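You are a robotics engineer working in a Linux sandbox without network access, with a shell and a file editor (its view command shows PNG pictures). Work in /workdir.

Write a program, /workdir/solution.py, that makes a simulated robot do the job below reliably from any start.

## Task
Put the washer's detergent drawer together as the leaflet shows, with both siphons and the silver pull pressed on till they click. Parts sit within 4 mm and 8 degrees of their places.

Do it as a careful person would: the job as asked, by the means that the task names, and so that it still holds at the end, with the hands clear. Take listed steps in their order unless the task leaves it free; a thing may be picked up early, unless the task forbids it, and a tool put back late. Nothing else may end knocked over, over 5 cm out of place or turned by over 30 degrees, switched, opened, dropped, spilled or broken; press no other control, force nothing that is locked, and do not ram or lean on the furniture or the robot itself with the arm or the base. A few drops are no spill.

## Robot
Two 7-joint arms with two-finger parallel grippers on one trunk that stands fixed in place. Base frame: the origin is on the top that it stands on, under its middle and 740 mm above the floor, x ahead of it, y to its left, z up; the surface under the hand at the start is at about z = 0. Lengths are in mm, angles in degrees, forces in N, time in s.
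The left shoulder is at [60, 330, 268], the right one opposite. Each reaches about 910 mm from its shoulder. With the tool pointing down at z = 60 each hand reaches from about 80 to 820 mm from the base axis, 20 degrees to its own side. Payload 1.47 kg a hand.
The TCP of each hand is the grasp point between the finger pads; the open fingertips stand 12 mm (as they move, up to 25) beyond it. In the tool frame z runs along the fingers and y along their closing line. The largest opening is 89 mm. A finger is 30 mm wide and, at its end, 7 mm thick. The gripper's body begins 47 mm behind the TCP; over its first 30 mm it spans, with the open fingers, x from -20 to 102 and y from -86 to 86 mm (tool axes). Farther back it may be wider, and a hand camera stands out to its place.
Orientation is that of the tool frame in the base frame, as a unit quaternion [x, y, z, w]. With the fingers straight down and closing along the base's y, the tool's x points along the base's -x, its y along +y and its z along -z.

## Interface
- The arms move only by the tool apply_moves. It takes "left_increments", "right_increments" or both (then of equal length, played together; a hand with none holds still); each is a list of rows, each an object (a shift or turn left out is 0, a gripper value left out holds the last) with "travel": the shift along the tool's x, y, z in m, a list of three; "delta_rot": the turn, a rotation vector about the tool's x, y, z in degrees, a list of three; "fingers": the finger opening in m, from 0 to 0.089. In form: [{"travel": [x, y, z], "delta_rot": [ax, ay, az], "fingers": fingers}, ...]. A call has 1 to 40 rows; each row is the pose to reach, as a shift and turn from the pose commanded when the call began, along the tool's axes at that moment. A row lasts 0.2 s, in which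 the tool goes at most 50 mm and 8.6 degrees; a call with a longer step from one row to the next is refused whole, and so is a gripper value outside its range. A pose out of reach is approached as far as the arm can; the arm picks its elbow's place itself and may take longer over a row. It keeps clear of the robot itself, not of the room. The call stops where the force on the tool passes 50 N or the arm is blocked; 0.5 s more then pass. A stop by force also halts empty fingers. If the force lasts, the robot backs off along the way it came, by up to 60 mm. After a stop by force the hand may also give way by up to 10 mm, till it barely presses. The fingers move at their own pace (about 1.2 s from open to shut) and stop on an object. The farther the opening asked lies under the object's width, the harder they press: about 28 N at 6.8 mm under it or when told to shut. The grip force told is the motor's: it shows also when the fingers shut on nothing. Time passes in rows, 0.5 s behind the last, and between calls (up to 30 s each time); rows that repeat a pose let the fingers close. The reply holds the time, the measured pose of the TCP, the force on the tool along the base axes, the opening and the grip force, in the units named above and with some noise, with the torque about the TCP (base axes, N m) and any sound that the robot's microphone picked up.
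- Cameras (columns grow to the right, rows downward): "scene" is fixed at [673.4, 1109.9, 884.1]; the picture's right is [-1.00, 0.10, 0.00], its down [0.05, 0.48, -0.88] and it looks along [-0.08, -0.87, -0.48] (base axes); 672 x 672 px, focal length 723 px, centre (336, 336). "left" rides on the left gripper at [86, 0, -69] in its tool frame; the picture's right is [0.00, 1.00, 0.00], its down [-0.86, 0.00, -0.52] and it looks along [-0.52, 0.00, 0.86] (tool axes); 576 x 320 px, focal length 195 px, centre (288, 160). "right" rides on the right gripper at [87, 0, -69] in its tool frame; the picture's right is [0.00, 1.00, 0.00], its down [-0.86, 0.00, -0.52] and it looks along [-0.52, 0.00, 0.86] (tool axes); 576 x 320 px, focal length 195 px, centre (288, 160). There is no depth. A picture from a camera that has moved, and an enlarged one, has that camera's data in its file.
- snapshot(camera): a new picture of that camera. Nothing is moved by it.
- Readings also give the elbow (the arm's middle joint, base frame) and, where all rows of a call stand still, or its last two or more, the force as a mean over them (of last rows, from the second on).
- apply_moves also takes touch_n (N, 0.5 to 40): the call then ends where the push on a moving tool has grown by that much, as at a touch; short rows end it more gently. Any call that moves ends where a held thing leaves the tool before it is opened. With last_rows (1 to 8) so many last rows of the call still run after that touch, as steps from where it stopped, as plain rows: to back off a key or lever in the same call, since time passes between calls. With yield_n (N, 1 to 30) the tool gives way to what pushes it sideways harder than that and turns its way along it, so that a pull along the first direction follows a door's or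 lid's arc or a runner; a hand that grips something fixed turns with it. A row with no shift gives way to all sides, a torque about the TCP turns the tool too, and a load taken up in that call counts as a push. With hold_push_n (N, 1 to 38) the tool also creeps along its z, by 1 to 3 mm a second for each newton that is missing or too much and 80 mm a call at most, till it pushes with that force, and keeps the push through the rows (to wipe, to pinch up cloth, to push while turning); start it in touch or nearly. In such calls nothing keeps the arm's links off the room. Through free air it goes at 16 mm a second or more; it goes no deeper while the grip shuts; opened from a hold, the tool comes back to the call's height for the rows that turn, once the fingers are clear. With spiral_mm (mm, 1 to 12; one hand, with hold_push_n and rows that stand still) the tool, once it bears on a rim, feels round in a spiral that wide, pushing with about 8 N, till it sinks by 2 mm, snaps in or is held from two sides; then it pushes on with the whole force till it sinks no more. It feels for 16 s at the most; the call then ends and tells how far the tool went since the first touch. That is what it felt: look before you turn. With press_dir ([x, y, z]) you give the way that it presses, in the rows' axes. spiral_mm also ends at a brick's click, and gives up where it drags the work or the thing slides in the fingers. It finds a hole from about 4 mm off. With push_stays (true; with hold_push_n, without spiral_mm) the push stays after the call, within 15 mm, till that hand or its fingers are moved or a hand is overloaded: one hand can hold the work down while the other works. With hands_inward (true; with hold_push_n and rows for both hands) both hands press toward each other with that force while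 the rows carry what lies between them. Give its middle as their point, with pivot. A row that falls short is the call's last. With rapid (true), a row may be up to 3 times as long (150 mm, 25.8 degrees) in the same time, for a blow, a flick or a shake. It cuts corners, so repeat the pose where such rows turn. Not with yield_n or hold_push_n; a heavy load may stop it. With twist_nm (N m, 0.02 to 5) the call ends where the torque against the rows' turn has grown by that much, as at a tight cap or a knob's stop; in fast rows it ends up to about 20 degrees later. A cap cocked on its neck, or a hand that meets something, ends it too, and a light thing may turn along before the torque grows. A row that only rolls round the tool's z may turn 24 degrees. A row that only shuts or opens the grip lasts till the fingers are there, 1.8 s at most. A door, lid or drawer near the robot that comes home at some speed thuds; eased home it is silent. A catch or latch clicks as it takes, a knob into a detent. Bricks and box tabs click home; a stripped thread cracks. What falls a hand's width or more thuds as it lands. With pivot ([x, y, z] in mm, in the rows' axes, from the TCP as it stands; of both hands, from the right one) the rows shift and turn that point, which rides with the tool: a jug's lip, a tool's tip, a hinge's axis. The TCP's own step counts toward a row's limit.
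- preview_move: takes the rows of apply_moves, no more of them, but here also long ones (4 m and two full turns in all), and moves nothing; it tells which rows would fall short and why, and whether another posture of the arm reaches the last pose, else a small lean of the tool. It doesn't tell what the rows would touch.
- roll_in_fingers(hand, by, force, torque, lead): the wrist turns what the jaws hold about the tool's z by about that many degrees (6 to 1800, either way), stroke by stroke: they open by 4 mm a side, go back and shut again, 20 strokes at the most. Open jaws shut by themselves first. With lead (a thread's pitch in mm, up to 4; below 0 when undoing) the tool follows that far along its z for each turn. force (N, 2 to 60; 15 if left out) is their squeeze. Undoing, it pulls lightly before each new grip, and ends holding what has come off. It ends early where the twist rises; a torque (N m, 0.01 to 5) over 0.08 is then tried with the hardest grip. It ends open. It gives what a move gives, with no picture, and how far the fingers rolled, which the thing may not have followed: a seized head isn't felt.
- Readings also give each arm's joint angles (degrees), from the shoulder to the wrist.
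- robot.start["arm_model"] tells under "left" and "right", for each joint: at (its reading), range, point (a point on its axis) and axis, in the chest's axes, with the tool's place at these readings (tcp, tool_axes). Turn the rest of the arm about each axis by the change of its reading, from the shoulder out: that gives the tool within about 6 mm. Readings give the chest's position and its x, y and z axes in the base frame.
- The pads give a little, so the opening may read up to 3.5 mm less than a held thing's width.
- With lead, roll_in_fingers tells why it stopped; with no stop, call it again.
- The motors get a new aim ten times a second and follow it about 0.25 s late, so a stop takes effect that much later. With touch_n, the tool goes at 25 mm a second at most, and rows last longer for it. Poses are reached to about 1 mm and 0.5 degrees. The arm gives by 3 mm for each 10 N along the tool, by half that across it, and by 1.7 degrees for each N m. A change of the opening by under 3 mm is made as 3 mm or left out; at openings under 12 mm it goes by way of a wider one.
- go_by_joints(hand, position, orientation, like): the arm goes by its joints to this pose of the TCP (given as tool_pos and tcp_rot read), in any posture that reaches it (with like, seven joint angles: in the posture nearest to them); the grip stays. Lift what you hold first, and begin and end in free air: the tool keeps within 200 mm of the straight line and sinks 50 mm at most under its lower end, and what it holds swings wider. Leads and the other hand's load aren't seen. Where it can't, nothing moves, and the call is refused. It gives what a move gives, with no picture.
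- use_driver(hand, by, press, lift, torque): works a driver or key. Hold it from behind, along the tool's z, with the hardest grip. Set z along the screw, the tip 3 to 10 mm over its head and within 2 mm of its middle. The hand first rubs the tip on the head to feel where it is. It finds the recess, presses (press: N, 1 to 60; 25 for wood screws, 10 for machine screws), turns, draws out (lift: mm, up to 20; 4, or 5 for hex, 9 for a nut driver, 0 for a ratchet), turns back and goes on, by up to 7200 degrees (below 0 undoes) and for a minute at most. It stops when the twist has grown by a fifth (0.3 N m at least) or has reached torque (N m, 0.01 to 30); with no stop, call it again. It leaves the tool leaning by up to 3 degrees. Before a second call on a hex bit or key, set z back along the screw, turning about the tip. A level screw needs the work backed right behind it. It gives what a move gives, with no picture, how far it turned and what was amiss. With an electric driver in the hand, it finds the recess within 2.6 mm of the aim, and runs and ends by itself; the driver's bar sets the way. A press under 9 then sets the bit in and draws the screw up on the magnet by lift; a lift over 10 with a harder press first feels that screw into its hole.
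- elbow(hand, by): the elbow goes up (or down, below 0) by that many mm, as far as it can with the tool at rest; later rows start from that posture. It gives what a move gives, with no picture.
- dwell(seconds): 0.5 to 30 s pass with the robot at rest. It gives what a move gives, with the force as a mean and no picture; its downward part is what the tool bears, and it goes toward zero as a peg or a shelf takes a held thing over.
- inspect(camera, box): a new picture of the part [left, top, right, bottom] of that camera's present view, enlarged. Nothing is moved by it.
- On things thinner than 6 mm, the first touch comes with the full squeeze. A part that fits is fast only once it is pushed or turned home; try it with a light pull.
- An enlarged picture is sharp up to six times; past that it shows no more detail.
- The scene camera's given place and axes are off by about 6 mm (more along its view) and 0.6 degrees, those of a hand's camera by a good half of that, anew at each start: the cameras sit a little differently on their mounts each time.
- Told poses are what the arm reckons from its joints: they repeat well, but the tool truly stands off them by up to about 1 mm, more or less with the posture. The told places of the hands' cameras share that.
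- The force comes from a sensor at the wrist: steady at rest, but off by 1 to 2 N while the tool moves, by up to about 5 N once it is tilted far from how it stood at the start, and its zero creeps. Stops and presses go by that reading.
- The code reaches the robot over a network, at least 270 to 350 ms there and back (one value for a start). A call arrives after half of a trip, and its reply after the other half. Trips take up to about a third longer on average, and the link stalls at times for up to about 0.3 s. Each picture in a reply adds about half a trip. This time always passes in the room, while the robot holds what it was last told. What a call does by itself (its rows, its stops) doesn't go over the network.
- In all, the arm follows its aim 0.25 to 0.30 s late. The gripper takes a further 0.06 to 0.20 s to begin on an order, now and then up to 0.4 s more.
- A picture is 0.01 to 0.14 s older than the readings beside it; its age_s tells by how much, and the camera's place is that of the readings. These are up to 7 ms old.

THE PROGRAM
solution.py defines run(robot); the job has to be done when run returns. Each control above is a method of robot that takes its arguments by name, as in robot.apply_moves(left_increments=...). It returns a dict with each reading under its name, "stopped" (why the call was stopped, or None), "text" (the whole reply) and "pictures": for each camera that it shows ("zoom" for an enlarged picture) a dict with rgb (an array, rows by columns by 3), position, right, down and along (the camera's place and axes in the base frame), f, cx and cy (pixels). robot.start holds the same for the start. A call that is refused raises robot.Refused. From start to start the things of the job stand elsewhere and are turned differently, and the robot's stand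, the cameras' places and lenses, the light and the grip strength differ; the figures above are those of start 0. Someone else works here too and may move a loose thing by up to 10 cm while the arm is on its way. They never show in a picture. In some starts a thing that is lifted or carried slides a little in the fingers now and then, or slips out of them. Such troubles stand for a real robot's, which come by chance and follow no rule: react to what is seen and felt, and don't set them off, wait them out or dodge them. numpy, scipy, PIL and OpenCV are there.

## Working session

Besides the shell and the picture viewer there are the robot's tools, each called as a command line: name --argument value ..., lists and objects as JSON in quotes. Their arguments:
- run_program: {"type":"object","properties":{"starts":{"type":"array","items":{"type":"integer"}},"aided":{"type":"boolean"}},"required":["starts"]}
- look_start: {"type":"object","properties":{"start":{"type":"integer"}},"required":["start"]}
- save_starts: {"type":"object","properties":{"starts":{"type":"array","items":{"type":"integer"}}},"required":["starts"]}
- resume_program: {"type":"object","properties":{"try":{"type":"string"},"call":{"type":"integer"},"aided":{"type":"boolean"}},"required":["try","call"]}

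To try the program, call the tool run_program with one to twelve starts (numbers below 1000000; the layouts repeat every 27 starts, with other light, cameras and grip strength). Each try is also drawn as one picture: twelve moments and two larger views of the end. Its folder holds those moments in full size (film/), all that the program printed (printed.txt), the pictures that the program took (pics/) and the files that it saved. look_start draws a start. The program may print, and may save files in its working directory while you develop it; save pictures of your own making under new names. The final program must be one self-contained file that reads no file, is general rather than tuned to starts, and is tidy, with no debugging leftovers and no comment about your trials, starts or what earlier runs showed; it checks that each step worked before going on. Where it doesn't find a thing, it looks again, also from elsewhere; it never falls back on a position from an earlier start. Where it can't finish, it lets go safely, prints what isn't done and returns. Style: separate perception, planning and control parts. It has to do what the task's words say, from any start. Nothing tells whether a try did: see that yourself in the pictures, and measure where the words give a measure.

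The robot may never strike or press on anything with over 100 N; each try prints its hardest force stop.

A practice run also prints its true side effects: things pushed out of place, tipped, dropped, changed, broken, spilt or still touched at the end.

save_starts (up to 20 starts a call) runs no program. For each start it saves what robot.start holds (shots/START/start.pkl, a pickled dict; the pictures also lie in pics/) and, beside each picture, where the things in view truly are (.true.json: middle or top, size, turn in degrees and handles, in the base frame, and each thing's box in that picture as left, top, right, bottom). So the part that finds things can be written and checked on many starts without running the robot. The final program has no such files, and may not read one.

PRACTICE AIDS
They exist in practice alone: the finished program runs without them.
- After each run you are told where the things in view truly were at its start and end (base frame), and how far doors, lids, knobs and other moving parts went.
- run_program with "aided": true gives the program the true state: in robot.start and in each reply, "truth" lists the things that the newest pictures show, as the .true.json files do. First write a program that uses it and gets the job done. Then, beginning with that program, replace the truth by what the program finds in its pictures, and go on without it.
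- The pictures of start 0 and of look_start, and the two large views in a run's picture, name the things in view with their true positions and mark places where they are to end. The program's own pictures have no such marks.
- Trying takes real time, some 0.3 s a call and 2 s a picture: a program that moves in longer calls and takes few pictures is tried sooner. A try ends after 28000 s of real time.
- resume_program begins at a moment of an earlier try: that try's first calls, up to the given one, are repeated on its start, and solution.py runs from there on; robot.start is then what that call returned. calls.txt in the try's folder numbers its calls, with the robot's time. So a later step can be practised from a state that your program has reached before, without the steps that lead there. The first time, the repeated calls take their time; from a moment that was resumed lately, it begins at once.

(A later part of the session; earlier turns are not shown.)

```bash
cd /workdir && cat src/vision.py
```

```text
# ======================================================================================================================
# Perception
# ======================================================================================================================
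FAINT_EDGE = 0.04
# How far a guessed pose may be off, in shifts and turns: of a camera's mount, of a part, of a thing flat on the table.
MOUNT_PLAY = (5, 5, 5, 0.5, 0.5, 0.5)
LOOSE = (8, 8, 8, 12, 12, 12)
FLAT = (8, 8, 0.01, 0.01, 0.01, 5)
# Hue, its spread, and the saturations at which a colour begins and is full.
HUES = {"pink": (20, 20, 0.08, 0.2), "purple": (68, 18, 0.1, 0.25), "blue": (138, 22, 0.15, 0.3),
        "teal": (190, 16, 0.15, 0.3), "green": (232, 16, 0.15, 0.35), "yellow": (277, 9, 0.25, 0.5),
        "orange": (298, 12, 0.45, 0.75), "wood": (300, 20, 0.08, 0.18)}
COLOURLESS = {"white", "silver", "dark"}


def _ramp(value, zero, one):
    return np.clip((value - zero) / (one - zero), 0, 1)


class View:
    """A picture from a hand's camera, whose told place is corrected by that hand's `mount`."""

    def __init__(self, picture, hand):
        self.hand, self.tool, self.other_arm = hand, hand.tool, []
        self.gripper = Thing("gripper", gripper_shape(round(hand.width)), "dark", pose=hand.tool)
        self.loads = [replace(hand.part)] if hand.part else []
        if other := hand.other:
            self.loads.append(Thing("other hand", hand_shape(round(other.width)), "dark", pose=other.tool))
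            self.other_arm = [Box(*np.add.outer(ball, (-55, 55))) for ball in other.arm.forward(other.joints)[1][:9]]
        self.f, self.centre = picture["f"], np.array([picture["cx"], picture["cy"]]) - 0.5
        axes = np.array([picture["right"], picture["down"], picture["along"]]).T
        self.told = pose(picture["position"], Rotation.from_matrix(axes).as_matrix())
        self.rgb, self.size = picture["rgb"], np.array(picture["rgb"].shape[1::-1])
        self._masked_with = self._clear = None

    @property
    def camera(self):
        return self.told @ self.hand.mount

    def project(self, points):
        q = apply(inverse(self.camera), points)
        return self.centre + self.f * q[..., :2] / np.maximum(q[..., 2:], 8)

    def depth(self, points):
        return apply(inverse(self.camera), points)[..., 2]

    def grain(self, point):
        """The size of a pixel at this point."""
        return max(self.depth(point), 40) / self.f

    def _corners(self, points):
        return np.clip(self.project(points), -9000, 9000).round().astype(np.int32)

    def silhouette(self, solids, at, margin):
        mask = np.zeros(self.size[::-1], np.uint8)
        for solid in solids:
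            points = apply(at, solid.skin(400.0))
            if self.depth(points).min() < 8:
                points = apply(at, solid.skin(15.0))
                points = points[self.depth(points) > 8]
            if not len(points):
                continue
            hull = cv2.convexHull(self._corners(points))
            cv2.fillConvexPoly(mask, hull, 1)
            cv2.polylines(mask, [hull], True, 1, 1 + 2 * int(margin))
        return mask > 0

    def drawing(self, thing):
        """Where the thing's edges run in the picture."""
        mask = np.zeros(self.size[::-1], np.uint8)
        points, tangents, *_ = thing.shape.visible_edges(apply(inverse(thing.pose), self.camera[:3, 3]))
        ends = points[:, None] + 0.6 * thing.shape.step * np.stack([tangents, -tangents], 1)
        return cv2.polylines(mask, self._corners(apply(thing.pose, ends)), False, 1, 1 + int(self.f / 150)) > 0

    @property
    def clear(self):
        """Where neither the gripper nor the other arm covers the picture."""
        if self._masked_with is not self.hand.mount:
            covered = self.silhouette(self.gripper.shape.solids, self.tool, 2 + self.f / 100)
            covered |= self.silhouette(self.other_arm, np.eye(4), 0)
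            self._masked_with, self._clear = self.hand.mount, ~covered
        return self._clear

    def tones(self):
        return np.log(cv2.GaussianBlur(self.rgb.astype(np.float32), (0, 0), 0.8) + 20)

    def chroma(self):
        """Red and blue against green."""
        return self.tones[..., ::2] - self.tones[..., 1:2]

    def likeness(self, colour):
        """How well each pixel has a colour, from 0 to 1."""
        red, blue = cv2.split(self.chroma() - self.hand.white)
        saturation, hue = cv2.cartToPolar(red, blue, angleInDegrees=True)
        if colour in HUES:
            middle, spread, faint, full = HUES[colour]
            off = np.abs((hue - middle + 180) % 360 - 180)
            return _ramp(off, 1.5 * spread, spread) * _ramp(saturation, faint, full)
        light = self.tones[..., 1] - np.percentile(self.tones[::4, ::4, 1], 60)
        if colour == "dark":
            return _ramp(light, 0.35, -0.1) * _ramp(saturation, 0.45, 0.2)
        return _ramp(saturation, 0.28, 0.14) * _ramp(light, -0.6, 0.3)

    def grain_lines(self):
        """Each pixel's edge as a vector of twice its angle, so that clutter cancels out in a blur."""
        gx, gy = (cv2.Sobel(self.tones, cv2.CV_32F, *order, scale=1 / 8) for order in ((1, 0), (0, 1)))
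        xx, yy, xy = (cv2.transform(a * b, np.ones((1, 3))) for a, b in ((gx, gx), (gy, gy), (gx, gy)))
        return np.dstack([xx - yy, 2 * xy]) / (xx + yy + (2 * FAINT_EDGE) ** 2)[..., None]

    def shows(self, points):
        """Which points lie in the picture and clear of the gripper; at the fingers they may be in front of it."""
        pixels, local = self.project(points), apply(inverse(self.tool), points)
        x, y = np.clip(pixels.round(), 0, self.size - 1).astype(int).T
        clear = self.clear[y, x]
        doubtful = ~clear & (np.abs(local) < (70, 100, 75)).all(axis=1)
        if doubtful.any():
            eye = apply(inverse(self.tool), self.camera[:3, 3])
            clear[doubtful] = ~self.gripper.shape.pierced(eye, local[doubtful] + 1.5 * (X + Z))
            clear[doubtful] &= ~self.gripper.shape.pierced(eye, local[doubtful] - 1.5 * (X + Z))
        return clear & ((pixels > 2) & (pixels < self.size - 3)).all(axis=1)


def _sample(image, pixels):
    return cv2.remap(image, pixels.astype(np.float32), None, cv2.INTER_LINEAR, borderMode=cv2.BORDER_REPLICATE)


@dataclass
class Match:
    """Points on a thing's edges, their normals in the picture, and how far off and how plain its edges are there."""
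    view: View
    points: np.ndarray
    normals: np.ndarray
    offsets: np.ndarray
    strengths: np.ndarray
    outline: np.ndarray


def match_edges(view, shape, at, reach, others):
    """Looks for the picture's edges within about `reach` mm of those that the shape would show at this pose."""
    eye = view.camera[:3, 3]
    points, tangents, outward, outline, index = shape.visible_edges(apply(inverse(at), eye))
    keep = view.shows(apply(at, points))
    for other in (*others, *view.loads):
        if keep.any() and other.shape is not shape:
            local = inverse(other.pose)
            keep[keep] = ~other.shape.pierced(apply(local, eye), apply(local @ at, points[keep]))
    if not keep.any():
        return None
    points, tangents, outward = apply(at, points[keep]), tangents[keep] @ at[:3, :3].T, outward[keep] @ at[:3, :3].T
    pixels = view.project(points)
    along = unit(view.project(points + 0.1 * tangents) - pixels)
    normals = along[:, ::-1] * (1, -1)
    normals *= np.sign(((view.project(points + 0.1 * outward) - pixels) * normals).sum(1))[:, None]
    sigma = max(reach / view.grain(points.mean(axis=0)), 1.0)
    steps = np.arange(-int(2.5 * sigma + 3), int(2.5 * sigma + 3) + 1)
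    lines = pixels[:, None] + steps[:, None] * normals[:, None]
    profiles = sum(_sample(view.tones, lines + k * along[:, None]) for k in (-2.5, 0, 2.5)) / 3
    change, steps = (profiles[:, 2:] - profiles[:, :-2]) / 2, steps[1:-1]
    slope = np.linalg.norm(change, axis=2)
    if shape.pale:
        faces = shape.edges[index[keep], 6:12].reshape(-1, 2, 3) @ at[:3, :3].T
        brighter = ((view.project(points - 0.1 * faces.sum(axis=1) * (1, 1, 0)) - pixels) * normals).sum(1)
        slope *= change.sum(axis=2) * (brighter * (faces[..., 2].max(axis=1) > 0.95))[:, None] >= 0
    peaks = np.zeros_like(slope)
    peaks[:, 1:-1] = slope[:, 1:-1] * ((slope[:, 1:-1] >= slope[:, 2:]) & (slope[:, 1:-1] > slope[:, :-2]))
    plain = peaks ** 2 / (peaks ** 2 + FAINT_EDGE ** 2)
    merit = np.sqrt(plain * peaks / (peaks + 0.2)) * np.exp(-0.5 * (steps / sigma) ** 2)
    best = np.clip(merit.argmax(axis=1), 1, len(steps) - 2)
    rows = np.arange(len(best))
    a, b, c = (slope[rows, best + k] for k in (-1, 0, 1))
    offsets = steps[best] + np.clip(0.5 * (a - c) / np.minimum(a - 2 * b + c, -1e-6), -1, 1)
    return Match(view, points, normals, offsets, plain[rows, best], outline[keep])


def _jacobians(match, pivot):
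    """How the edge points move along their normals (in pixels) with a twist of the thing, and of the camera."""
    camera = match.view.camera
    q = apply(inverse(camera), match.points)
    n = match.normals
    g = np.c_[n, -(n * q[:, :2]).sum(1) / q[:, 2]] * match.view.f / q[:, 2:]
    world = g @ camera[:3, :3].T
    return np.c_[world, np.radians(cross(match.points - pivot, world))], -np.c_[g, np.radians(cross(q, g))]


def _solve(jacobian, offsets, weights, noise, stiffness, pull):
    """The step that best explains the offsets, with little heed to those far off, against a Gaussian prior."""
    step = np.zeros(len(pull))
    for _ in range(5):
        heed = weights / (1 + ((offsets - jacobian @ step) / noise) ** 2) ** 2 / noise ** 2
        step = np.linalg.solve(jacobian.T @ (jacobian * heed[:, None]) + stiffness,
                               jacobian.T @ (heed * offsets) + stiffness @ pull)
    return step


def fit(shape, guess, views, play, reaches, others=(), axes=np.eye(3), hands=(), trust=np.inf):
    """Moves a shape from a guessed pose onto the pictures' edges, and corrects the mounts of `hands` along with it.

    `play` tells how far the guess may be off, in shifts and turns along `axes`. A picture counts as no more than
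    `trust` separate measurements.
    """
    at, centre = guess, pose(shape.middle)
    frame = np.kron(np.eye(2), axes)
    stiffness = np.diag(np.r_[np.zeros(6), np.tile(1 / np.array(MOUNT_PLAY) ** 2, len(hands))])
    stiffness[:6, :6] = frame @ np.diag(1 / np.array(play, float) ** 2) @ frame.T
    for reach in reaches:
        matches = [m for m in (match_edges(view, shape, at, reach, others) for view in views) if m]
        if not matches:
            break
        pivot, rows, noise = apply(at, shape.middle), [], []
        for m in matches:
            by_thing, by_camera = _jacobians(m, pivot)
            rows.append(np.hstack([by_thing] + [by_camera * (hand is m.view.hand) for hand in hands]))
            noise.append(np.full(len(by_thing), np.hypot(0.8 * reach / m.view.grain(pivot), 0.7)))
        pull = np.concatenate([twist_between(at @ centre, guess @ centre)]
                              + [twist_between(np.eye(4), inverse(hand.mount)) for hand in hands])
        weights = np.concatenate([m.strengths * min(0.3, trust / (m.strengths.sum() + 1)) for m in matches])
        step = _solve(np.vstack(rows), np.concatenate([m.offsets for m in matches]), weights, np.concatenate(noise),
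                      stiffness, pull)
        at = nudged(at @ centre, step[:6]) @ inverse(centre)
        for hand, twist in zip(hands, step[6:].reshape(-1, 6)):
            hand.mount = hand.mount @ nudged(np.eye(4), twist)
    return at


def support(shape, at, views, others=(), reach=0.5):
    """The share of the shape's edges in view that the pictures bear out, and how many samples were in view."""
    hits, weights = 0.0, 0.0
    for view in views:
        m = match_edges(view, shape, at, reach, others)
        if m:
            sigma = np.hypot(reach / view.grain(m.points.mean(axis=0)), 0.6)
            weight = np.where(m.outline, 1.0, 0.5)
            hits += (weight * m.strengths * np.exp(-0.5 * (m.offsets / sigma) ** 2)).sum()
            weights += weight.sum()
    return hits / (weights + 5), weights


def _blur(layers, sigma):
    """Blurred maps of edge vectors with the colour's gradient, and of colour with openness; and their shrinkage."""
    shrink = 2 ** int(np.clip(np.log2(sigma / 1.5), 0, 4))
    small = cv2.resize(layers, None, fx=1 / shrink, fy=1 / shrink, interpolation=cv2.INTER_AREA)
    small = cv2.GaussianBlur(small, (0, 0), sigma / shrink)
    lines = small[..., :2] * max(1.0, 0.7 * sigma)
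    lines /= np.maximum(np.hypot(lines[..., :1], lines[..., 1:]), 1)
    colour = small[..., 2] / np.maximum(small[..., 3], 0.05)
    slope = [-2.5 * sigma / shrink * g * small[..., 3] for g in np.gradient(colour)[::-1]]
    return np.dstack([lines] + slope).astype(np.float32), small[..., 2:].copy(), shrink


class Probe:
    """Scores many poses of a thing at once, by blurred maps of the pictures' edges and of the thing's colour."""

    def __init__(self, thing, views, others):
        self.thing, self.views, self.maps = thing, views, [{} for _ in views]
        shape = thing.shape
        seen = np.zeros(len(shape.edges))
        for rest, (a, b) in itertools.product(thing.rests, ((0, 0.1), (1, 0.3), (-1, -0.3), (0.3, -1), (-0.3, 1))):
            seen[shape.visible_edges(shape.middle + 900 * rest.T @ (0.7 * a, 0.7 * b, 1))[4]] += 1
        rng = np.random.default_rng(0)
        e = shape.edges[np.argsort(rng.random(len(seen)) ** (1 / (seen + 1e-6)))[-int(70 + shape.radius):]]
        tangents, n1, n2, self.sides = e[:, 3:6], e[:, 6:9], e[:, 9:12], e[:, 13].astype(np.float32)
        points = e[:, :3] + 0.7 * e[:, 12:13] * (n1 + n2) * (self.sides == 0)[:, None]
        bulge = ((shape.skin @ unit(n1 + n2).T).max(axis=0) - (points * unit(n1 + n2)).sum(1))
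        self.on_hull = ((bulge < 4) | (self.sides != 0)).astype(np.float32)
        self.limbs = (e[:, 12] * self.sides).astype(np.float32)
        self.points = np.c_[points, np.ones(len(e))].T.astype(np.float32)
        self.lines = np.c_[cross(points, tangents), tangents].T.astype(np.float32)
        self.faces = [np.c_[n, -(n * points).sum(1)].T.astype(np.float32) for n in (n1, n2, cross(n1 + n2, tangents))]
        body = shape.skin[rng.choice(len(shape.skin), 24)]
        self.body = np.c_[shape.middle + 0.9 * (body - shape.middle), np.ones(24)].T.astype(np.float32)
        self.layers = [self._layers(view, others) for view in views]

    def _layers(self, view, others):
        """Maps of the edges and the colour that no known thing accounts for, and of where the thing could show."""
        free, edges, colour = view.clear.copy(), view.grain_lines(), view.likeness(self.thing.colour)
        for other in (t for t in (*others, *view.loads) if t.shape is not self.thing.shape):
            if other.name == "leaflet" or other in view.loads or other.colour == self.thing.colour == "wood":
                free &= ~view.silhouette(other.shape.solids, other.pose, 1)
            elif other.colour == self.thing.colour or {other.colour, self.thing.colour} <= COLOURLESS:
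                colour *= ~view.silhouette(other.shape.solids, other.pose, 1)
            if other.colour != "wood":
                edges *= ~view.drawing(other)[..., None]
        return np.dstack([edges, colour, np.ones(free.shape, np.float32)]) * free[..., None]

    def _blurred(self, k, sigma):
        """A view's maps at about this blur; the last two are kept."""
        sigma, kept = 1.3 ** round(np.log(max(sigma, 1.0)) / np.log(1.3)), self.maps[k]
        kept[sigma] = kept.pop(sigma, None) or _blur(self.layers[k], sigma)
        if len(kept) > 2:
            del kept[next(iter(kept))]
        return kept[sigma]

    def _pixels(self, view, q, shrink):
        scale = view.f / shrink / np.maximum(q[:, 2], 30)
        cx, cy = ((view.centre + 0.5) / shrink - 0.5).tolist()
        return q[:, 0] * scale + cx, q[:, 1] * scale + cy, scale

    def _view_sums(self, k, poses, blur):
        view = self.views[k]
        local = (inverse(view.camera) @ poses)[:, :3].astype(np.float32)
        rot, shift = local[..., :3], local[..., 3]
        lines, colours, shrink = self._blurred(k, blur * view.f / max(np.median(shift[:, 2]), 60))
        x, y, scale = self._pixels(view, (local.reshape(-1, 4) @ self.points).reshape(len(poses), 3, -1), shrink)
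        skew = cross(shift[:, None], rot.transpose(0, 2, 1)).transpose(0, 2, 1)
        nx, ny = (np.c_[rot[:, i], skew[:, i]] @ self.lines for i in (0, 1))
        norm = 1 / (np.hypot(nx, ny) + 1e-3)
        nx, ny = nx * norm, ny * norm
        eye = np.c_[-np.einsum("nij,ni->nj", rot, shift), np.ones(len(poses), np.float32)]
        f1, f2, outward = (eye @ face for face in self.faces)
        limb = self.sides != 0
        x, y = x + nx * self.limbs * scale, y + ny * self.limbs * scale
        found = cv2.remap(lines, x, y, cv2.INTER_LINEAR)
        free = cv2.remap(colours, x, y, cv2.INTER_LINEAR)[..., 1]
        shown, rim = limb | (f1 > 0) | (f2 > 0), (limb | (f1 * f2 < 0)) * self.on_hull
        agree = (found[..., 0] * (nx * nx - ny * ny) + found[..., 1] * 2 * nx * ny) * shown
        contrast = (found[..., 2] * nx + found[..., 3] * ny) * np.where(limb, self.sides, np.sign(outward)) * rim
        x, y, _ = self._pixels(view, (local.reshape(-1, 4) @ self.body).reshape(len(poses), 3, -1), shrink)
        fill = cv2.remap(colours, x, y, cv2.INTER_LINEAR)
        return np.array([[a.mean(axis=1) for a in sums] for sums in (
            (agree, contrast, fill[..., 0]), (free * shown + 0.07, free * rim + 0.03, fill[..., 1] + 0.1))])

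    def scores(self, poses, blur):
        sums = np.zeros((2, 3, len(poses)))
        middles = poses[:, :3, :3] @ self.thing.shape.middle + poses[:, :3, 3]
        for k, view in enumerate(self.views):
            beyond = (np.abs(view.project(middles) - view.size / 2) - view.size / 2).max(axis=1)
            shown = np.flatnonzero(beyond < 0.5 * self.thing.shape.radius * view.f / 300)
            for rows in np.array_split(shown, len(shown) // 800 + 1) if len(shown) else ():
                sums[..., rows] += self._view_sums(k, poses[rows], blur)
        heed = (0.8, 0.1, 0.1) if self.thing.colour in ("silver", "dark") else (0.45, 0.3, 0.25)
        doubt = np.array([[0.3], [0.12], [0.5]]) * max(1, len(self.views) / 5)
        sunk = np.maximum(-3 - (poses[:, 2].astype(np.float32) @ self.points).min(axis=1), 0)
        return heed @ (sums[0] / (sums[1] + doubt)) - sunk / 80

    def tint(self, at):
        """How much of the thing's colour shows where the upper half of it would be."""
        points = apply(at, self.body[:3].T)
        points = points[points[:, 2] >= np.median(points[:, 2])]
        sums = sum(_sample(layers, view.project(points)[None])[0, view.shows(points), 2:].sum(axis=0)
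                   for view, layers in zip(self.views, self.layers))
        return sums[0] / (sums[1] + 1)

    def interest(self, points):
        """How much of the thing's colour, with edges to it, shows around each point."""
        total, seen = np.zeros(len(points)), np.full(len(points), 0.5)
        for view, layers in zip(self.views, self.layers):
            near = cv2.dilate(layers[..., 2].copy(), np.ones((3, 3), np.uint8))
            marks = np.dstack([np.hypot(layers[..., 0], layers[..., 1]) * near, layers[..., 3]])
            pixels = view.project(points)
            inside = view.shows(points)
            if inside.any():
                size = 3 + int(1.6 * self.thing.shape.radius / view.grain(points[inside].mean(axis=0)))
                x, y = pixels[inside].astype(int).T
                marks = cv2.blur(marks, (size, size))[y, x]
                total[inside] += marks[:, 0]
                seen[inside] += marks[:, 1]
        return total / seen

    def climb(self, poses, blur, freedoms):
        """One step uphill for each pose, in those of its shifts and turns that are free."""
        middle, rows = self.thing.shape.middle, np.arange(len(poses))
        stride = 0.6 * blur * np.repeat([1, np.degrees(1.4 / self.thing.shape.radius)], 3)

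        def moved(steps):
            twists = steps * stride
            out = np.repeat(poses[:, None], steps.shape[1], axis=1)
            spins = Rotation.from_rotvec(twists[..., 3:].reshape(-1, 3), degrees=True).as_matrix()
            out[..., :3, :3] = spins.reshape(len(poses), -1, 3, 3) @ out[..., :3, :3]
            out[..., :3, 3] += twists[..., :3] + (poses[:, None, :3, :3] - out[..., :3, :3]) @ middle
            return out, self.scores(out.reshape(-1, 4, 4), blur).reshape(len(poses), -1)

        axes = np.eye(6)[list(freedoms)]
        near, near_scores = moved(np.tile(np.vstack([axes, -axes]), (len(poses), 1, 1)))
        uphill = unit((near_scores[:, :len(axes)] - near_scores[:, len(axes):]) @ axes)
        far, far_scores = moved(uphill[:, None] * np.array([0, 0.5, 1.2, 2.2])[:, None])
        scores = np.c_[near_scores, far_scores]
        best = scores.argmax(axis=1)
        return np.concatenate([near, far], axis=1)[rows, best], scores[rows, best]


def _distinct(thing, poses, scores, apart, count):
    """The best poses that differ from each other in place or turn."""
    order = np.argsort(-scores)[:4000]
    poses, kept = poses[order], []
    middles = poses[:, :3, :3] @ thing.shape.middle + poses[:, :3, 3]
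    while len(poses) and len(kept) < count:
        kept.append(poses[0])
        axis, roll = poses[:, :3, 2] @ poses[0, :3, 2], poses[:, :3, 0] @ poses[0, :3, 0]
        roll = roll if thing.twins == 1 else np.abs(roll) if thing.twins == 2 else axis
        other = (np.linalg.norm(middles - middles[0], axis=1) > apart) | (np.minimum(axis, roll) < 0.92)
        poses, middles = poses[other], middles[other]
    return np.array(kept)


def _laid(thing, at, floors):
    """The pose eased into the nearest way of lying, on each of the floors."""
    rot = thing.eased(at)
    level = pose(apply(at, thing.shape.middle) - rot @ thing.shape.middle, rot)
    lowest = apply(level, thing.shape.skin)[:, 2].min()
    return [shifted(level, (floor - lowest) * Z) for floor in floors if abs(floor - lowest) < 7]


def _off_support(points, known):
    """How deep the points reach into the table or a board, or how far they float, beyond a small error."""
    floor = np.zeros(len(points))
    for board in (t for t in known if t.colour == "wood"):
        floor[(np.abs(apply(inverse(board.pose), points)[:, :2]) < board.shape.high[:2] - 4).all(axis=1)] = BOARD_TOP
    height = (points[:, 2] - floor).min()
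    if height < 4:
        return max(-height - 2.5, 0)
    return max(min([height] + [t.shape.distance(apply(inverse(t.pose), points)).min() for t in known]) - 4, 0)


def _peaks(probe, starts, blur, freedoms, count):
    """The poses that the probe rates best after climbing from the most promising starts."""
    poses = _distinct(probe.thing, starts, probe.scores(starts, blur), 2.2 * blur, 24 + 2 * count)
    for shrink, spare in ((1, 4), (0.7, 2.2), (0.5, 1), (0.35, 0.4), (0.22, 0)):
        for _ in range(3):
            poses, scores = probe.climb(poses, shrink * blur, freedoms)
        scores += 0.7 * probe.scores(poses, blur)
        poses = _distinct(probe.thing, poses, scores, blur, int(count + max(count, 8) * spare))
    return list(poses)


def _candidates(probe, cells, ways, blur, freedoms, count):
    """The poses that the probe rates best, starting from each way of lying on each cell."""
    thing, shape, starts = probe.thing, probe.thing.shape, []
    for way in ways:
        sweep = 360 / thing.twins if abs(way[2, 2]) > 0.99 else 360
        lift = ((shape.middle - shape.skin) @ way[2]).max()
        for yaw in np.arange(0, sweep, np.degrees(1.4 * blur / shape.radius)):
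            poses = np.tile(pose(rot=turn(Z, yaw) @ way), (len(cells), 1, 1))
            poses[:, :3, 3] = cells + lift * Z - poses[0, :3, :3] @ shape.middle
            starts.append(poses)
    return _peaks(probe, np.concatenate(starts), blur, freedoms, count)


def search(thing, views, centres, radius, known, floors=(5,), hints=()):
    """The pose of a thing within `radius` of one of the `centres` that the pictures bear out best, and its support."""
    shape, loose = thing.shape, isinstance(thing, Part)
    carried, probe = loose and bool(thing.tried), Probe(thing, views, known)
    blur = float(np.clip(shape.radius / 7, 4, 14))
    centres = np.atleast_2d(centres)[:, :2]
    spans = [np.arange(along.min() - radius, along.max() + radius + 1, 1.4 * blur) for along in centres.T]
    cells = np.stack(np.meshgrid(*spans, floors), -1).reshape(-1, 3)
    cells = cells[np.linalg.norm(cells[:, None, :2] - centres, axis=2).min(axis=1) <= radius]
    cells[:, 0] = np.maximum(cells[:, 0], 100)  # in front of the robot
    interest = probe.interest(cells + shape.middle[2] * Z)
    order = np.argsort(-interest)
    ends = [min(most, (interest >= share * interest.max()).sum()) for share, most in ((0.4, 2500), (0.2, 5000))]
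    cells, faint = cells[order[:ends[0]]], cells[order[ends[0]:ends[1]]]
    poses = _candidates(probe, cells, thing.rests, blur, range(6) if loose else (0, 1, 5), 10 if loose else 5)
    if thing.colour == "silver" and len(faint):  # a mirror may show dark
        poses += _candidates(probe, faint, thing.rests, blur, range(6), 10)
    if carried and radius < 50:  # it may have fallen: each way of lying, and of leaning on something, gets its chance
        for rest in thing.rests:
            poses += _candidates(probe, cells, [rest], blur, (0, 1, 2, 5), 3)
            poses += _candidates(probe, cells, [turn(axis, 30) @ rest for axis in (X, -X, Y, -Y)], blur, range(6), 2)

    def tried(guess, reaches):
        at = fit(shape, guess, views, LOOSE if loose else FLAT, reaches, known)
        share, count = support(shape, at, views, known)
        rank = (share + probe.scores(at[None], 1.5)[0]) * (count + 1) ** 0.1
        if not loose:
            return rank, at, share
        # Most parts stand upright, few lean on something, and one that is in its seat shows less of itself.
        resting = angle(at[2, :3], thing.eased(at)[2]) < 5
        likely = 0.12 * (at[2, 2] > 0.98) + 0.08 * resting + 0.35 * (carried and thing.engaged(at))
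        doubt = _off_support(apply(at, shape.skin), known) / 20 + (thing.colour in HUES) * max(0.4 - probe.tint(at), 0)
        return rank + likely - doubt, at, share - doubt

    if not loose:
        hints = [pose(at[:3, 3] * (1, 1, 0), turn(Z, yaw_of(at))) for at in hints]
    if carried:
        hints = [*hints, *(thing.base.pose @ pose(thing.seat + k * thing.lead_in / 4 * Z) for k in range(3))]
    results = sorted((tried(guess, (2, 1.4, 1, 0.7, 0.5)) for guess in [*poses, *hints]), key=lambda r: -r[0])
    if loose:
        best = results[0][1]
        beside = [shifted(best, side * axis * shape.radius / 13) for side in SIDES for axis in best[:3, :3].T]
        results += [tried(guess, (2, 1.4, 1, 0.7, 0.5)) for guess in beside]
        laid = [guess for _, at, _ in results[:3] for guess in _laid(thing, at, (0, BOARD_TOP))]
        results += [tried(guess, (1, 0.7, 0.5, 0.4)) for guess in laid]
    DEBUG[:] = sorted(results, key=lambda r: -r[0])  # dev
    return max(results, key=lambda r: r[0])[1:]
DEBUG = []  # dev
```

```bash
cd /workdir && cat src/parts.py; cat dev_tail.py; cat show.sh ed.py
```

```text
# ======================================================================================================================
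# The things of the job
# ======================================================================================================================
SIDES = (-1, 1)
BOARD_TOP = 8
TABLE_MIDDLE = np.array([450, 0, 0])


def _both(low, high):
    return (low, high), (-low, -high)


def _tube(outer, inner, zs, bevel):
    """The four walls of a rectangular tube, given by its outer and inner half sizes."""
    return ([Box((-outer[0], outer[0]), ys, zs, bevel) for ys in _both(inner[1], outer[1])]
            + [Box(xs, (-inner[1], inner[1]), zs, bevel) for xs in _both(inner[0], outer[0])])


def _shell():
    """Its frame: x across the lanes, y from the front wall to the posts, z up from its underside."""
    solids = _tube((85, 115), (82, 112), (0, 40), 0.3) + [Box((-82, 82), (-112, 112), (0, 4))]
    solids += [Box((x, x + 3), (-112, 112), (3, 40)) for x in (-18, 35)]
    for y, walls in ((70, (-82, -22)), (2, (-82, -22)), (-25, (38, 78))):
        solids += [Box((x, x + 4), (y + s * 2.6, y + s * 5.6), (3, 38), 0.5) for x in walls for s in SIDES]
    solids += [Box((-15, 35), (y - 1.5, y + 1.5), (27, 40), 0.5) for y in (-102.8, -13.2)]
    solids += [Box((x, x + 4), (-101.3, -14.7), (3, 33)) for x in (-15, 31)]
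    solids += [Box((-70, -30), (y - 1.5, y + 1.5), (3, 12), 0.5) for y in (-85.3, -30.7)]
    for x, y, r in ((10, 78, 5), (60, 55, 7)):
        solids += [Rod(x, y, r, (8, 35), 1.5), Rod(x, y, r + 3.5, (3, 8))]
    return Shape(solids + [Box((3, 17), (23, 27), (3, 32), 0.8)], pale=True)


def _board(half_width, rails):
    """A wooden board with rails, each given as middle, half length, half thickness and top."""
    return Shape([Box((-half_width, half_width), (-130, 130), (0, BOARD_TOP))]
                 + [Box((x - a, x + a), (y - b, y + b), (BOARD_TOP, top)) for x, y, a, b, top in rails], 6.0)


def _leaflet():
    sheet = Box((-210, 210), (0, 3), (0, 301), at=pose((0, -98, 4), turn(X, -30)))
    return Shape([sheet, Box((-210, 210), (-95, 96), (0, 2))], 8.0)


def _siphon(radius):
    return Shape([Rod(0, 0, radius, (0, 38), 0.2), Rod(0, 0, radius + 1.8, (38, 48), 1.2)], 2.0)


def _flap(half_width):
    return Shape([Box((-half_width, half_width), (-1.9, 1.9), (0, 53.6), 0.8)], 2.5)


def _sieve():
    frame = [Box(xs, (-1.9, 1.9), (0, 53.6), 0.6) for xs in _both(24, 31)]
    frame += [Box((-25, 25), (-1.9, 1.9), zs, 0.6) for zs in ((0, 4.5), (38, 53.6))]
    return Shape(frame + [Box((-25, 25), (-0.5, 0.5), (4, 39))], 2.5)


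def _catch():
    return Shape(_tube((10.6, 5.75), (7.6, 2.75), (0, 36), 0.3) + [Box((-13, 13), (-8, 8), (36, 48), 1.4)], 2.0)


def _cup():
    return Shape(_tube((30.5, 25), (27.5, 22), (4, 48), (1, 1, 4.3)) + [Box((-30.5, 30.5), (-25, 25), (0, 9), 4.3)])


def _cover():
    return Shape([Box((-24.3, 24.3), (-42.5, 42.5), (0, 4)), Box((-3, 3), (-16, 16), (4, 22), 1.0)], 2.5)


def _panel():
    """Its back face lies in y = 0, with the hooks behind it."""
    solids = [Box((-95, 95), (-14, 0), (0, 58), 1.0)]
    solids += [Box(xs, (-14, 0), (55, 70), 1.0) for xs in _both(50.2, 95)]
    for xs in _both(61, 81):
        solids += [Box(xs, (0, 7.7), (40, 45), 0.5), Box(xs, (4.2, 7.7), (20, 41), 0.5)]
    return Shape(solids, pale=True)


def _pull():
    """A channel that opens downward, with its lip toward -y."""
    legs = [Box((-49, 49), ys, (0, 12)) for ys in _both(7.8, 10.8)]
    return Shape(legs + [Box((-49, 49), (-10.8, 10.8), (10, 22), 1.5), Box((-40, 40), (-20.8, -9), (17, 22), 1.5)], 2.5)


@dataclass(eq=False)
class Pinch:
    """Two opposite faces to hold a part by: a spot midway between them, their normal and their distance."""
    spot: tuple
    axis: np.ndarray
    width: float
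    cost: float = 0.0
    depths: tuple = (2, 4, 6)  # how far the fingertips may go past the spot


@dataclass(eq=False)
class Thing:
    name: str
    shape: Shape
    colour: str
    rests: tuple = (np.eye(3),)  # the ways that it can lie, the handiest first
    twins: int = 1  # it looks the same at so many turns about its z
    pose: np.ndarray = None

    @property
    def middle(self):
        return apply(self.pose, self.shape.middle)

    def eased(self, at):
        """The rotation of a pose, eased into the nearest way that the thing can lie."""
        spins = np.linspace(0, 360, self.twins if self.twins < 3 else 120, endpoint=False)
        ups = [at[:3, :3] @ turn(Z, spin) @ rest[2] for rest in self.rests for spin in spins]
        up = max(ups, key=lambda v: v[2])
        return turn(unit(cross(up, Z)), angle(up, Z)) @ at[:3, :3]


@dataclass(eq=False)
class Part(Thing):
    pinches: list = field(default_factory=list)
    board: Thing = None  # on or near which it is laid out
    base: Thing = None  # what it is fitted to
    seat: tuple = (0, 0, 0)  # in the frame of its base
    lead_in: float = 0.0  # how far over its seat it begins to engage
    guided: float = 12.0  # how far over its seat it can no longer miss it
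    stand_off: tuple = (0, 0, 0)  # where it passes beside its seat on the way down to there
    crown: tuple = None  # where to press it, if not on the middle of its top
    clicks: bool = False
    mark: str = None  # the detail that tells which way round it is, where its outline doesn't
    tried: list = field(default_factory=list)  # the tool poses at which it was to be taken so far
    held: bool = False
    stuck: bool = False
    clicked: bool = False
    fitted: bool = False

    def misfit(self, at=None):
        """How far it is, or would be at a pose, from its seat: aside, above, and in its turn."""
        local = inverse(self.base.pose) @ (self.pose if at is None else at)
        x, y, z = apply(local, self.shape.middle) - self.shape.middle - self.seat
        spins = [0, 180][:self.twins] if self.twins < 3 else [yaw_of(local)]
        return np.hypot(x, y), z, min(gap(local, pose(rot=turn(Z, spin)))[1] for spin in spins)

    def seated(self):
        aside, above, by = self.misfit()
        return aside < 2.5 and abs(above) < 2.8 and by < 5

    def engaged(self, at=None):
        aside, above, by = self.misfit(at)
        return aside < 4 and -4 < above < max(self.lead_in - 2, 6) and by < 10


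def drawer():
    """The shell, the things that stand around it, and the parts in the order of the leaflet."""
    up, lying, over = np.eye(3), turn(X, 90), turn(X, 180)

    def siphon(colour, radius, seat):
        pinches = [Pinch((0, 0, 42), X, 2 * radius + 3.6, 0, (3, 5, 7))]
        pinches += [Pinch((0, 0, z), X, 2 * radius, 2, (3, 5, 7)) for z in (21, 9)] + [Pinch((0, 0, 24), Z, 48, 6)]
        return Part(f"{colour} siphon", _siphon(radius), colour, (up, turn(X, 87), over), 24,
                    pinches=pinches, seat=seat, lead_in=27, guided=20, clicks=True)

    def flap(name, colour, shape, seat):
        half = shape.high[0]
        pinches = [Pinch((0, 0, 46), Y, 3.8), Pinch((0, 0, 26.8), Z, 53.6, 6, (0, 3, 6))]
        pinches += [Pinch((s * (half - 8), 0, z), Y, 3.8, 4) for s in SIDES for z in (46, 8)]
        pinches += [Pinch((0, 0, z), X, 2 * half, cost, (0, 3, 6)) for z, cost in ((45, 5), (27, 6), (9, 7))]
        return Part(name, shape, colour, (up, lying, turn(Y, 90)), 2, pinches=pinches, seat=seat, lead_in=36,
                    mark="ribs")

    catch_pinches = [Pinch((x, 0, 42), Y, 16, abs(x) / 4) for x in (0, -8, 8)]
    catch_pinches += [Pinch((0, y, 42), X, 26, 1 + abs(y) / 2) for y in (0, -4, 4)]
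    catch_pinches += [Pinch((0, 0, z), axis, width, 5) for z in (20, 8) for axis, width in ((X, 21.2), (Y, 11.5))]
    catch_pinches += [Pinch((x, 0, 24), Z, 48, 7) for x in (0, -6, 6)]
    cup_pinches = [Pinch((0, 0, z), axis, width, cost + 4 * (z < 40)) for z in (40, 12)
                   for axis, width, cost in ((Y, 50, 0), (X, 61, 1))]
    cup_pinches += [Pinch((0, s * 23.5, 41), Y, 3, 3) for s in SIDES] + [Pinch((s * 29, 0, 41), X, 3, 4) for s in SIDES]
    panel_pinches = [Pinch((x, -7, 50), Y, 14, abs(x) / 12) for x in (0, -25, 25)]
    panel_pinches += [Pinch((s * 72.6, -7, 64), X, 44.8, 7, (-4, -2, 0, 3)) for s in SIDES]
    panel_pinches += [Pinch((x, -7, 29), Z, 58, 6 + abs(x) / 12) for x in (0, -25, 25)]
    panel_pinches += [Pinch((s * 72, -7, 35), Z, 70, 12) for s in SIDES]
    pull_pinches = [Pinch((0, -5, 19.5), Y, 31.6, 0, (6, 9, 12)), Pinch((0, -17.5, 19.5), X, 80, 12, (1, 2.5, 4))]
    for x in (0, -36, 36):
        pull_pinches += [Pinch((x, y, 11), Z, 22, cost + abs(x) / 100) for y, cost in ((-6, 1), (7, 3))]
        pull_pinches += [Pinch((x, 0, 5), Y, 21.6, 2 + abs(x) / 100)]
    parts = [
        siphon("pink", 10.8, (60, 55, 8)),
        siphon("blue", 8.8, (10, 78, 8)),
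        Part("release catch", _catch(), "green", (up, turn(X, 87), turn(Y, 86), over), 2, seat=(10, 25, 4), lead_in=28,
             pinches=catch_pinches),
        flap("orange flap", "orange", _flap(21), (60, -25, 4)),
        flap("teal flap", "teal", _flap(31), (-50, 2, 4)),
        flap("dark sieve", "dark", _sieve(), (-50, 70, 4)),
        Part("slotted cover", _cover(), "yellow", (up, turn(Y, 25), turn(Y, 138)), 2, seat=(10, -58, 33),
             lead_in=7, guided=3,
             pinches=[Pinch((0, 0, 16), X, 6), Pinch((0, 0, 13), Y, 32, 4), Pinch((0, 0, 2), X, 48.6, 8),
                      *(Pinch((x, 0, 2), Y, 85, 9) for x in (0, -15, 15))]),
        Part("gel cup", _cup(), "purple", (up, lying, turn(Y, 90), over), 2, seat=(-50, -58, 4), lead_in=36,
             pinches=cup_pinches, mark="rim"),
        Part("front panel", _panel(), "white", (up, lying, turn(X, -90)), seat=(0, -114.9, 1), lead_in=20,
             stand_off=(0, -3.5, 0), crown=(0, -7, 58), pinches=panel_pinches, mark="hooks"),
        Part("silver pull", _pull(), "silver", (up, turn(X, -90), turn(X, 55), over), seat=(0, -7, 48), lead_in=22,
             guided=6, pinches=pull_pinches, clicks=True)]
    insert_rails = [(-50, -85 + s * 4.5, 15, 2, 22) for s in SIDES] + [(50, y, 25, 3, 16) for y in (50, 100)]
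    panel_rails = [(x, -75 + s * 4.5, 20, 2, 22) for x in (-50, 50) for s in SIDES]
    panel_rails += [(0, y, 50, 2.5, 22) for y in (85, 105)]
    around = [Thing("leaflet", _leaflet(), "white"), Thing("insert board", _board(100, insert_rails), "wood"),
              Thing("panel board", _board(105, panel_rails), "wood")]
    shell = Thing("shell", _shell(), "white")
    for part in parts:
        part.board = around[2 if part.colour in ("teal", "dark", "white", "silver") else 1]
        part.base = parts[-2] if part is parts[-1] else shell
    return shell, around, parts


CAMERA = pose((86, 0, -69), np.c_[Y, (-0.857, 0, -0.516), (-0.516, 0, 0.857)])
FULL_OPENING = 89.0
NARROW = 14  # the opening at which the fingers hide least


def fingertip(width):
    """How far the fingertips stand beyond the tool point at this opening."""
    return 24.6 - 55 + np.sqrt(55 ** 2 - (width / 2 - 9.5) ** 2)


def finger_solids(width):
    half, tip, solids = width / 2, fingertip(width), []
    for x, y0, y1, z0, z1 in ((15, 0, 7, 0, 39), (7.5, 6, 12, 9, 40), (13, 2, 17, 39, 54), (13, -4, 45, 54, 82)):
        solids += [Box((-x, x), ys, (tip - z1, tip - z0)) for ys in _both(half + y0, half + y1)]
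    return solids


def finger_links(width):
    """What else of the gripper shows in its own camera."""
    half, tip = width / 2, fingertip(width)
    links = [Box((-11, 11), ys, (max(tip - 70, -50), tip - 45)) for ys in _both(half - 4, half + 36)]
    return links + [Box((10, 31), (-55, 55), (-50, -45))]


@functools.cache
def gripper_shape(width):
    return Shape(finger_solids(width)[:6] + finger_links(width))


def hand_solids(width):
    """The gripper, its camera and the wrist, in the tool frame."""
    return finger_solids(width) + [
        Box((-23, 31), (-55, 55), (-150, -45)), Box((-62, -23), (-21, 21), (-129, -76)),
        Box((69, 116), (-19, 19), (-104, -60)), Box((31, 90), (-15, 15), (-128, -84)), Rod(0, 0, 48, (-260, -140))]


@functools.cache
def hand_shape(width):
    return Shape(hand_solids(width))


@functools.cache
def hand_skin(width, tips_only=False):
    solids = hand_solids(width)[:4 if tips_only else None]
    return np.vstack([solid.skin(4.0 if k < 4 else 10.0) for k, solid in enumerate(solids)])


# ---- development harness (never part of the final program)
import pickle, time, traceback, copy, os
np.set_printoptions(precision=2, suppress=True, linewidth=220)
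DEV = dict(calls=0, truth={}, time=0, views=[], t0=time.time())
TN = {'shell': 'detergent drawer shell', 'leaflet': 'detergent drawer leaflet', 'front panel': 'drawer front panel', 'silver pull': 'silver drawer pull'}
def _fmt(a):
    if isinstance(a, (float, np.floating)): return f'{a:.2f}'
    if isinstance(a, list): return '[' + ' '.join(_fmt(x) for x in a) + ']'
    return ' '.join(str(a).split())
_print = print
def log(*a):
    with open('log.txt', 'a') as f: _print(f"[{DEV['calls']} v{len(DEV['views']) - 1} {DEV['time']:.0f}s]", *map(_fmt, a), file=f)
def print(*a):
    log('PRINT', *a); DEV['prints'] = DEV.get('prints', 0) + 1
    if DROPS and not any(w in str(a[0]) for w in ('LOST', 'TRUE', 'Traceback', 'Stopped', 'together')): return
    _print(f"[{DEV['calls']}]", *[str(x)[:600 if 'Traceback' not in str(x) else 3000][-700:] for x in a])
def verdict():
    T = DEV['truth']; s = T.get('detergent drawer shell')
    if not s: return
    sc = Scene(); R = turn(Z, s['yaw']); sc.shell.pose = pose(s['centre'] - R @ sc.shell.shape.middle, R); out = []
    for p in sc.parts:
        p.pose = p.base.pose @ pose(p.seat); t = T.get(TN.get(p.name, p.name))
        if t:
            d = np.linalg.norm(p.middle - t['centre']); y = abs((t['yaw'] - s['yaw'] + 180 / p.twins) % (360 / p.twins) - 180 / p.twins) * (p.twins < 3)
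            out.append((d, max(y, t['tilt']), p.name))
    print('TRUE worst', f"{max(out)[0]:.1f} mm {max(out)[2]}, {max(o[1] for o in out):.0f} deg; off:", [o[2] for o in out if o[0] > 3.5 or o[1] > 7], f'real {time.time() - DEV["t0"]:.0f}s')
def truth(t, at):
    tr = DEV['truth'].get(TN.get(t.name, t.name))
    if not tr or at is None: return ''
    d = apply(at, t.shape.middle) - tr['centre']
    return f"|T d={np.round(d, 1)} tilt {angle(at[:3, 2], Z):.0f}/{tr['tilt']:.0f} dyaw {(yaw_of(at) - tr['yaw'] + 180 / t.twins) % (360 / t.twins) - 180 / t.twins:.1f}"
def describe(tr):
    g, a, b = tr.grip, tr.taking, tr.leaving
    if not b: return f"{tr.reach.hand.name} PASS cost {tr.cost:.1f} grip {g.cost:.1f} w{g.width:.0f} pick tilt {angle(a.tool[:3, 2], -Z):.0f} open {a.opening} c{a.cost:.1f} skims {g.skims}"
    return (f"{tr.reach.hand.name} to seat cost {tr.cost:.1f} grip {g.cost:.1f} w{g.width:.0f} pick tilt {angle(a.tool[:3, 2], -Z):.0f} camup {a.tool[2, 0] > 0} open {a.opening} c{a.cost:.1f}"
            f" | place tilt {angle(b.tool[:3, 2], -Z):.0f} open {b.opening} drop {b.drop} c{b.cost:.1f}")
class Spy:
    def __init__(s, robot): s._r = robot; s.start = robot.start; s.Refused = robot.Refused; s._see(robot.start)
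    def _see(s, r):
        DEV['time'] = r.get('time', DEV['time'])
        for t in r.get('truth') or []: 
            o = DEV['truth'].get(t['name']); DEV['truth'][t['name']] = t
            if o and ('leaflet' in t['name'] or 'board' in t['name'] or 'shell' in t['name']) and np.linalg.norm(np.subtract(o['centre'], t['centre'])) > 3.5: log('SHIFT', t['name'], o['centre'], t['centre'])
    def __getattr__(s, name):
        def call(**k):
            r = getattr(s._r, name)(**k); s._see(r); DEV['calls'] += 1
            if r.get('stopped') and ('touch_n' not in k or 'changed by as much' not in r['stopped']) and 'spiral_mm' not in k: log('STOPPED', name, r['stopped'])
            tr = DEV['truth'].get('detergent drawer leaflet')
            if tr and 'job' in DEV and 'left_joint angles' in r:
                lf = DEV['job'].scene.leaflet; R = turn(Z, tr['yaw']); inv = inverse(pose(tr['centre'] - R @ lf.shape.middle, R))
                for h in DEV['job'].arms.hands:
                    q = np.array(r[h.name + '_joint angles']); d = lf.shape.distance(apply(inv, h.arm.housing(q))).min()
                    if d < DEV.get('near', 15) - 1: DEV['near'] = d; log('NEAR LEAFLET', name, h.name, d, q)
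            for key in r:
                if ('sound' in key or 'heard' in key) and r[key]: log('SOUND', key, r[key])
            return r
        return call
_view_init = View.__init__
def _logged_init(s, picture, hand):
    _view_init(s, picture, hand)
    z = {k: v for k, v in picture.items() if k != 'rgb'}
    z.update(png=cv2.imencode('.png', picture['rgb'])[1], hand=hand.name, tool=hand.tool, width=hand.width, mount=hand.mount, white=hand.white, call=DEV['calls'], truth=dict(DEV['truth']),
             poses={t.name: t.pose for t in DEV['job'].scene.known() + [p for p in DEV['job'].scene.parts if p.held]} if 'job' in DEV else {})
    s.index = len(DEV['views']); DEV['views'].append(z)
View.__init__ = _logged_init
def checkpoint(job, tag):
    state = dict(calls=DEV['calls'], things={t.name: (t.pose, getattr(t, 'fitted', False)) for t in job.scene.known()}, start=DEV['start'],
                 hands={h.name: (h.mount, h.white, h.home, h.tool, h.joints, h.width) for h in job.arms.hands})
    pickle.dump(state, open(f'state_{DEV["calls"]}.pkl', 'wb')); log('CHECKPOINT', tag, f'real {time.time() - DEV["t0"]:.0f}s')
_job_init, _fit_part, _prepare, _run = Job.__init__, Job.fit_part, Job.prepare, run
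def _init(s, robot): _job_init(s, robot); DEV['job'] = s
def _fit(s, part):
    if part.fitted: return
    if STOP_AT and STOP_AT in part.name: raise Setback('dev stop')
    if DROPS and part.name in DEV.setdefault('lost', []): return
    checkpoint(s, part.name)
    try: _fit_part(s, part)
    except Setback:
        if not DROPS: raise
        DEV['lost'].append(part.name); print('LOST', part.name, DEV['truth'].get(TN.get(part.name, part.name), {}).get('centre'))
        if s.arms.loaded(): s.withdraw()
def _resume(s):
    st = DEV['state']
    for t in (s.scene.leaflet, *s.scene.boards, s.scene.shell, *s.scene.parts):
        if t.name in st['things']: t.pose, t.fitted = st['things'][t.name]; t.clicked = t.fitted and t.clicks
    for h in s.arms.hands: h.mount, h.white, h.home, h.tool, h.joints, h.width = st['hands'][h.name]
    DEV['calls'] = st['calls']
Job.__init__, Job.fit_part = _init, _fit
_swing, _settle = Hand.swing, Hand.settle
def _due(h, *phases):
    if not DROPS or not h.part or h.part.name in DEV.setdefault('dropped', set()) or not any(d in h.part.name for d in DROPS.split(',')): return False
    return DEV.setdefault('phase', {}).setdefault(h.part.name, DEV['rng'].choice(['lift', 'swing', 'swing', 'swing', 'over', 'near'])) in phases
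def _drop(h):
    p = h.part; DEV['dropped'].add(p.name); h.set_fingers(h.width + 12); h.rise(20); h.set_fingers(0)
    log('DROP', p.name, DEV['phase'][p.name], apply(inverse(DEV['job'].scene.shell.pose), p.middle)); raise Setback('dev drop')
def _sw(h, posture, splits=3):
    if _due(h, 'lift'): _drop(h)
    if _due(h, 'swing') and DEV['rng'].random() < 0.4: _swing(h, h.joints + DEV['rng'].uniform(0.1, 0.95) * (posture - h.joints)); _drop(h)
    _swing(h, posture, splits)
def _se(h, *a):
    if _due(h, 'over', 'swing'): _drop(h)
    _settle(h, *a)
    if _due(h, 'near'): _drop(h)
Hand.swing, Hand.settle = _sw, _se
def run(robot):
    DEV['rng'] = np.random.default_rng(int(abs(robot.start['left_tool_pos'][0]) * 10) + SEED)
    spy = Spy(robot)
    if RESUME:
        DEV['state'] = pickle.loads(__import__('base64').b64decode(RESUME)); spy.start = DEV['state']['start']; Job.prepare = _resume
    DEV['start'] = {k: v for k, v in spy.start.items() if k not in ('text', 'truth', 'pictures')}
    DEV['start']['pictures'] = {n: dict(p, rgb=np.zeros(p['rgb'].shape, bool)[..., :1].astype(np.uint8)) for n, p in spy.start['pictures'].items() if n != 'scene'}
    try: _run(spy)
    except Exception: print(traceback.format_exc())
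    verdict(); log('END', f'real {time.time() - DEV["t0"]:.0f}s')
    pickle.dump((DEV['views'], DEV['truth']), open('log.pkl', 'wb'))
#!/bin/bash
# show.sh run [grep -v pattern] [width]
grep -vE "${2:-recheck}" runs/$1/log.txt | cut -c1-${3:-230}
def sub(f,a,b,n=1):
    p=f if '.' in f else f'src/{f}.py'
    s=open(p).read(); assert s.count(a)==n,(f,a,s.count(a)); open(p,'w').write(s.replace(a,b))
def between(f,start,end,new):
    p=f if '.' in f else f'src/{f}.py'
    s=open(p).read(); i=s.index(start); j=s.index(end,i) if end else len(s); open(p,'w').write(s[:i]+new+s[j:])
```

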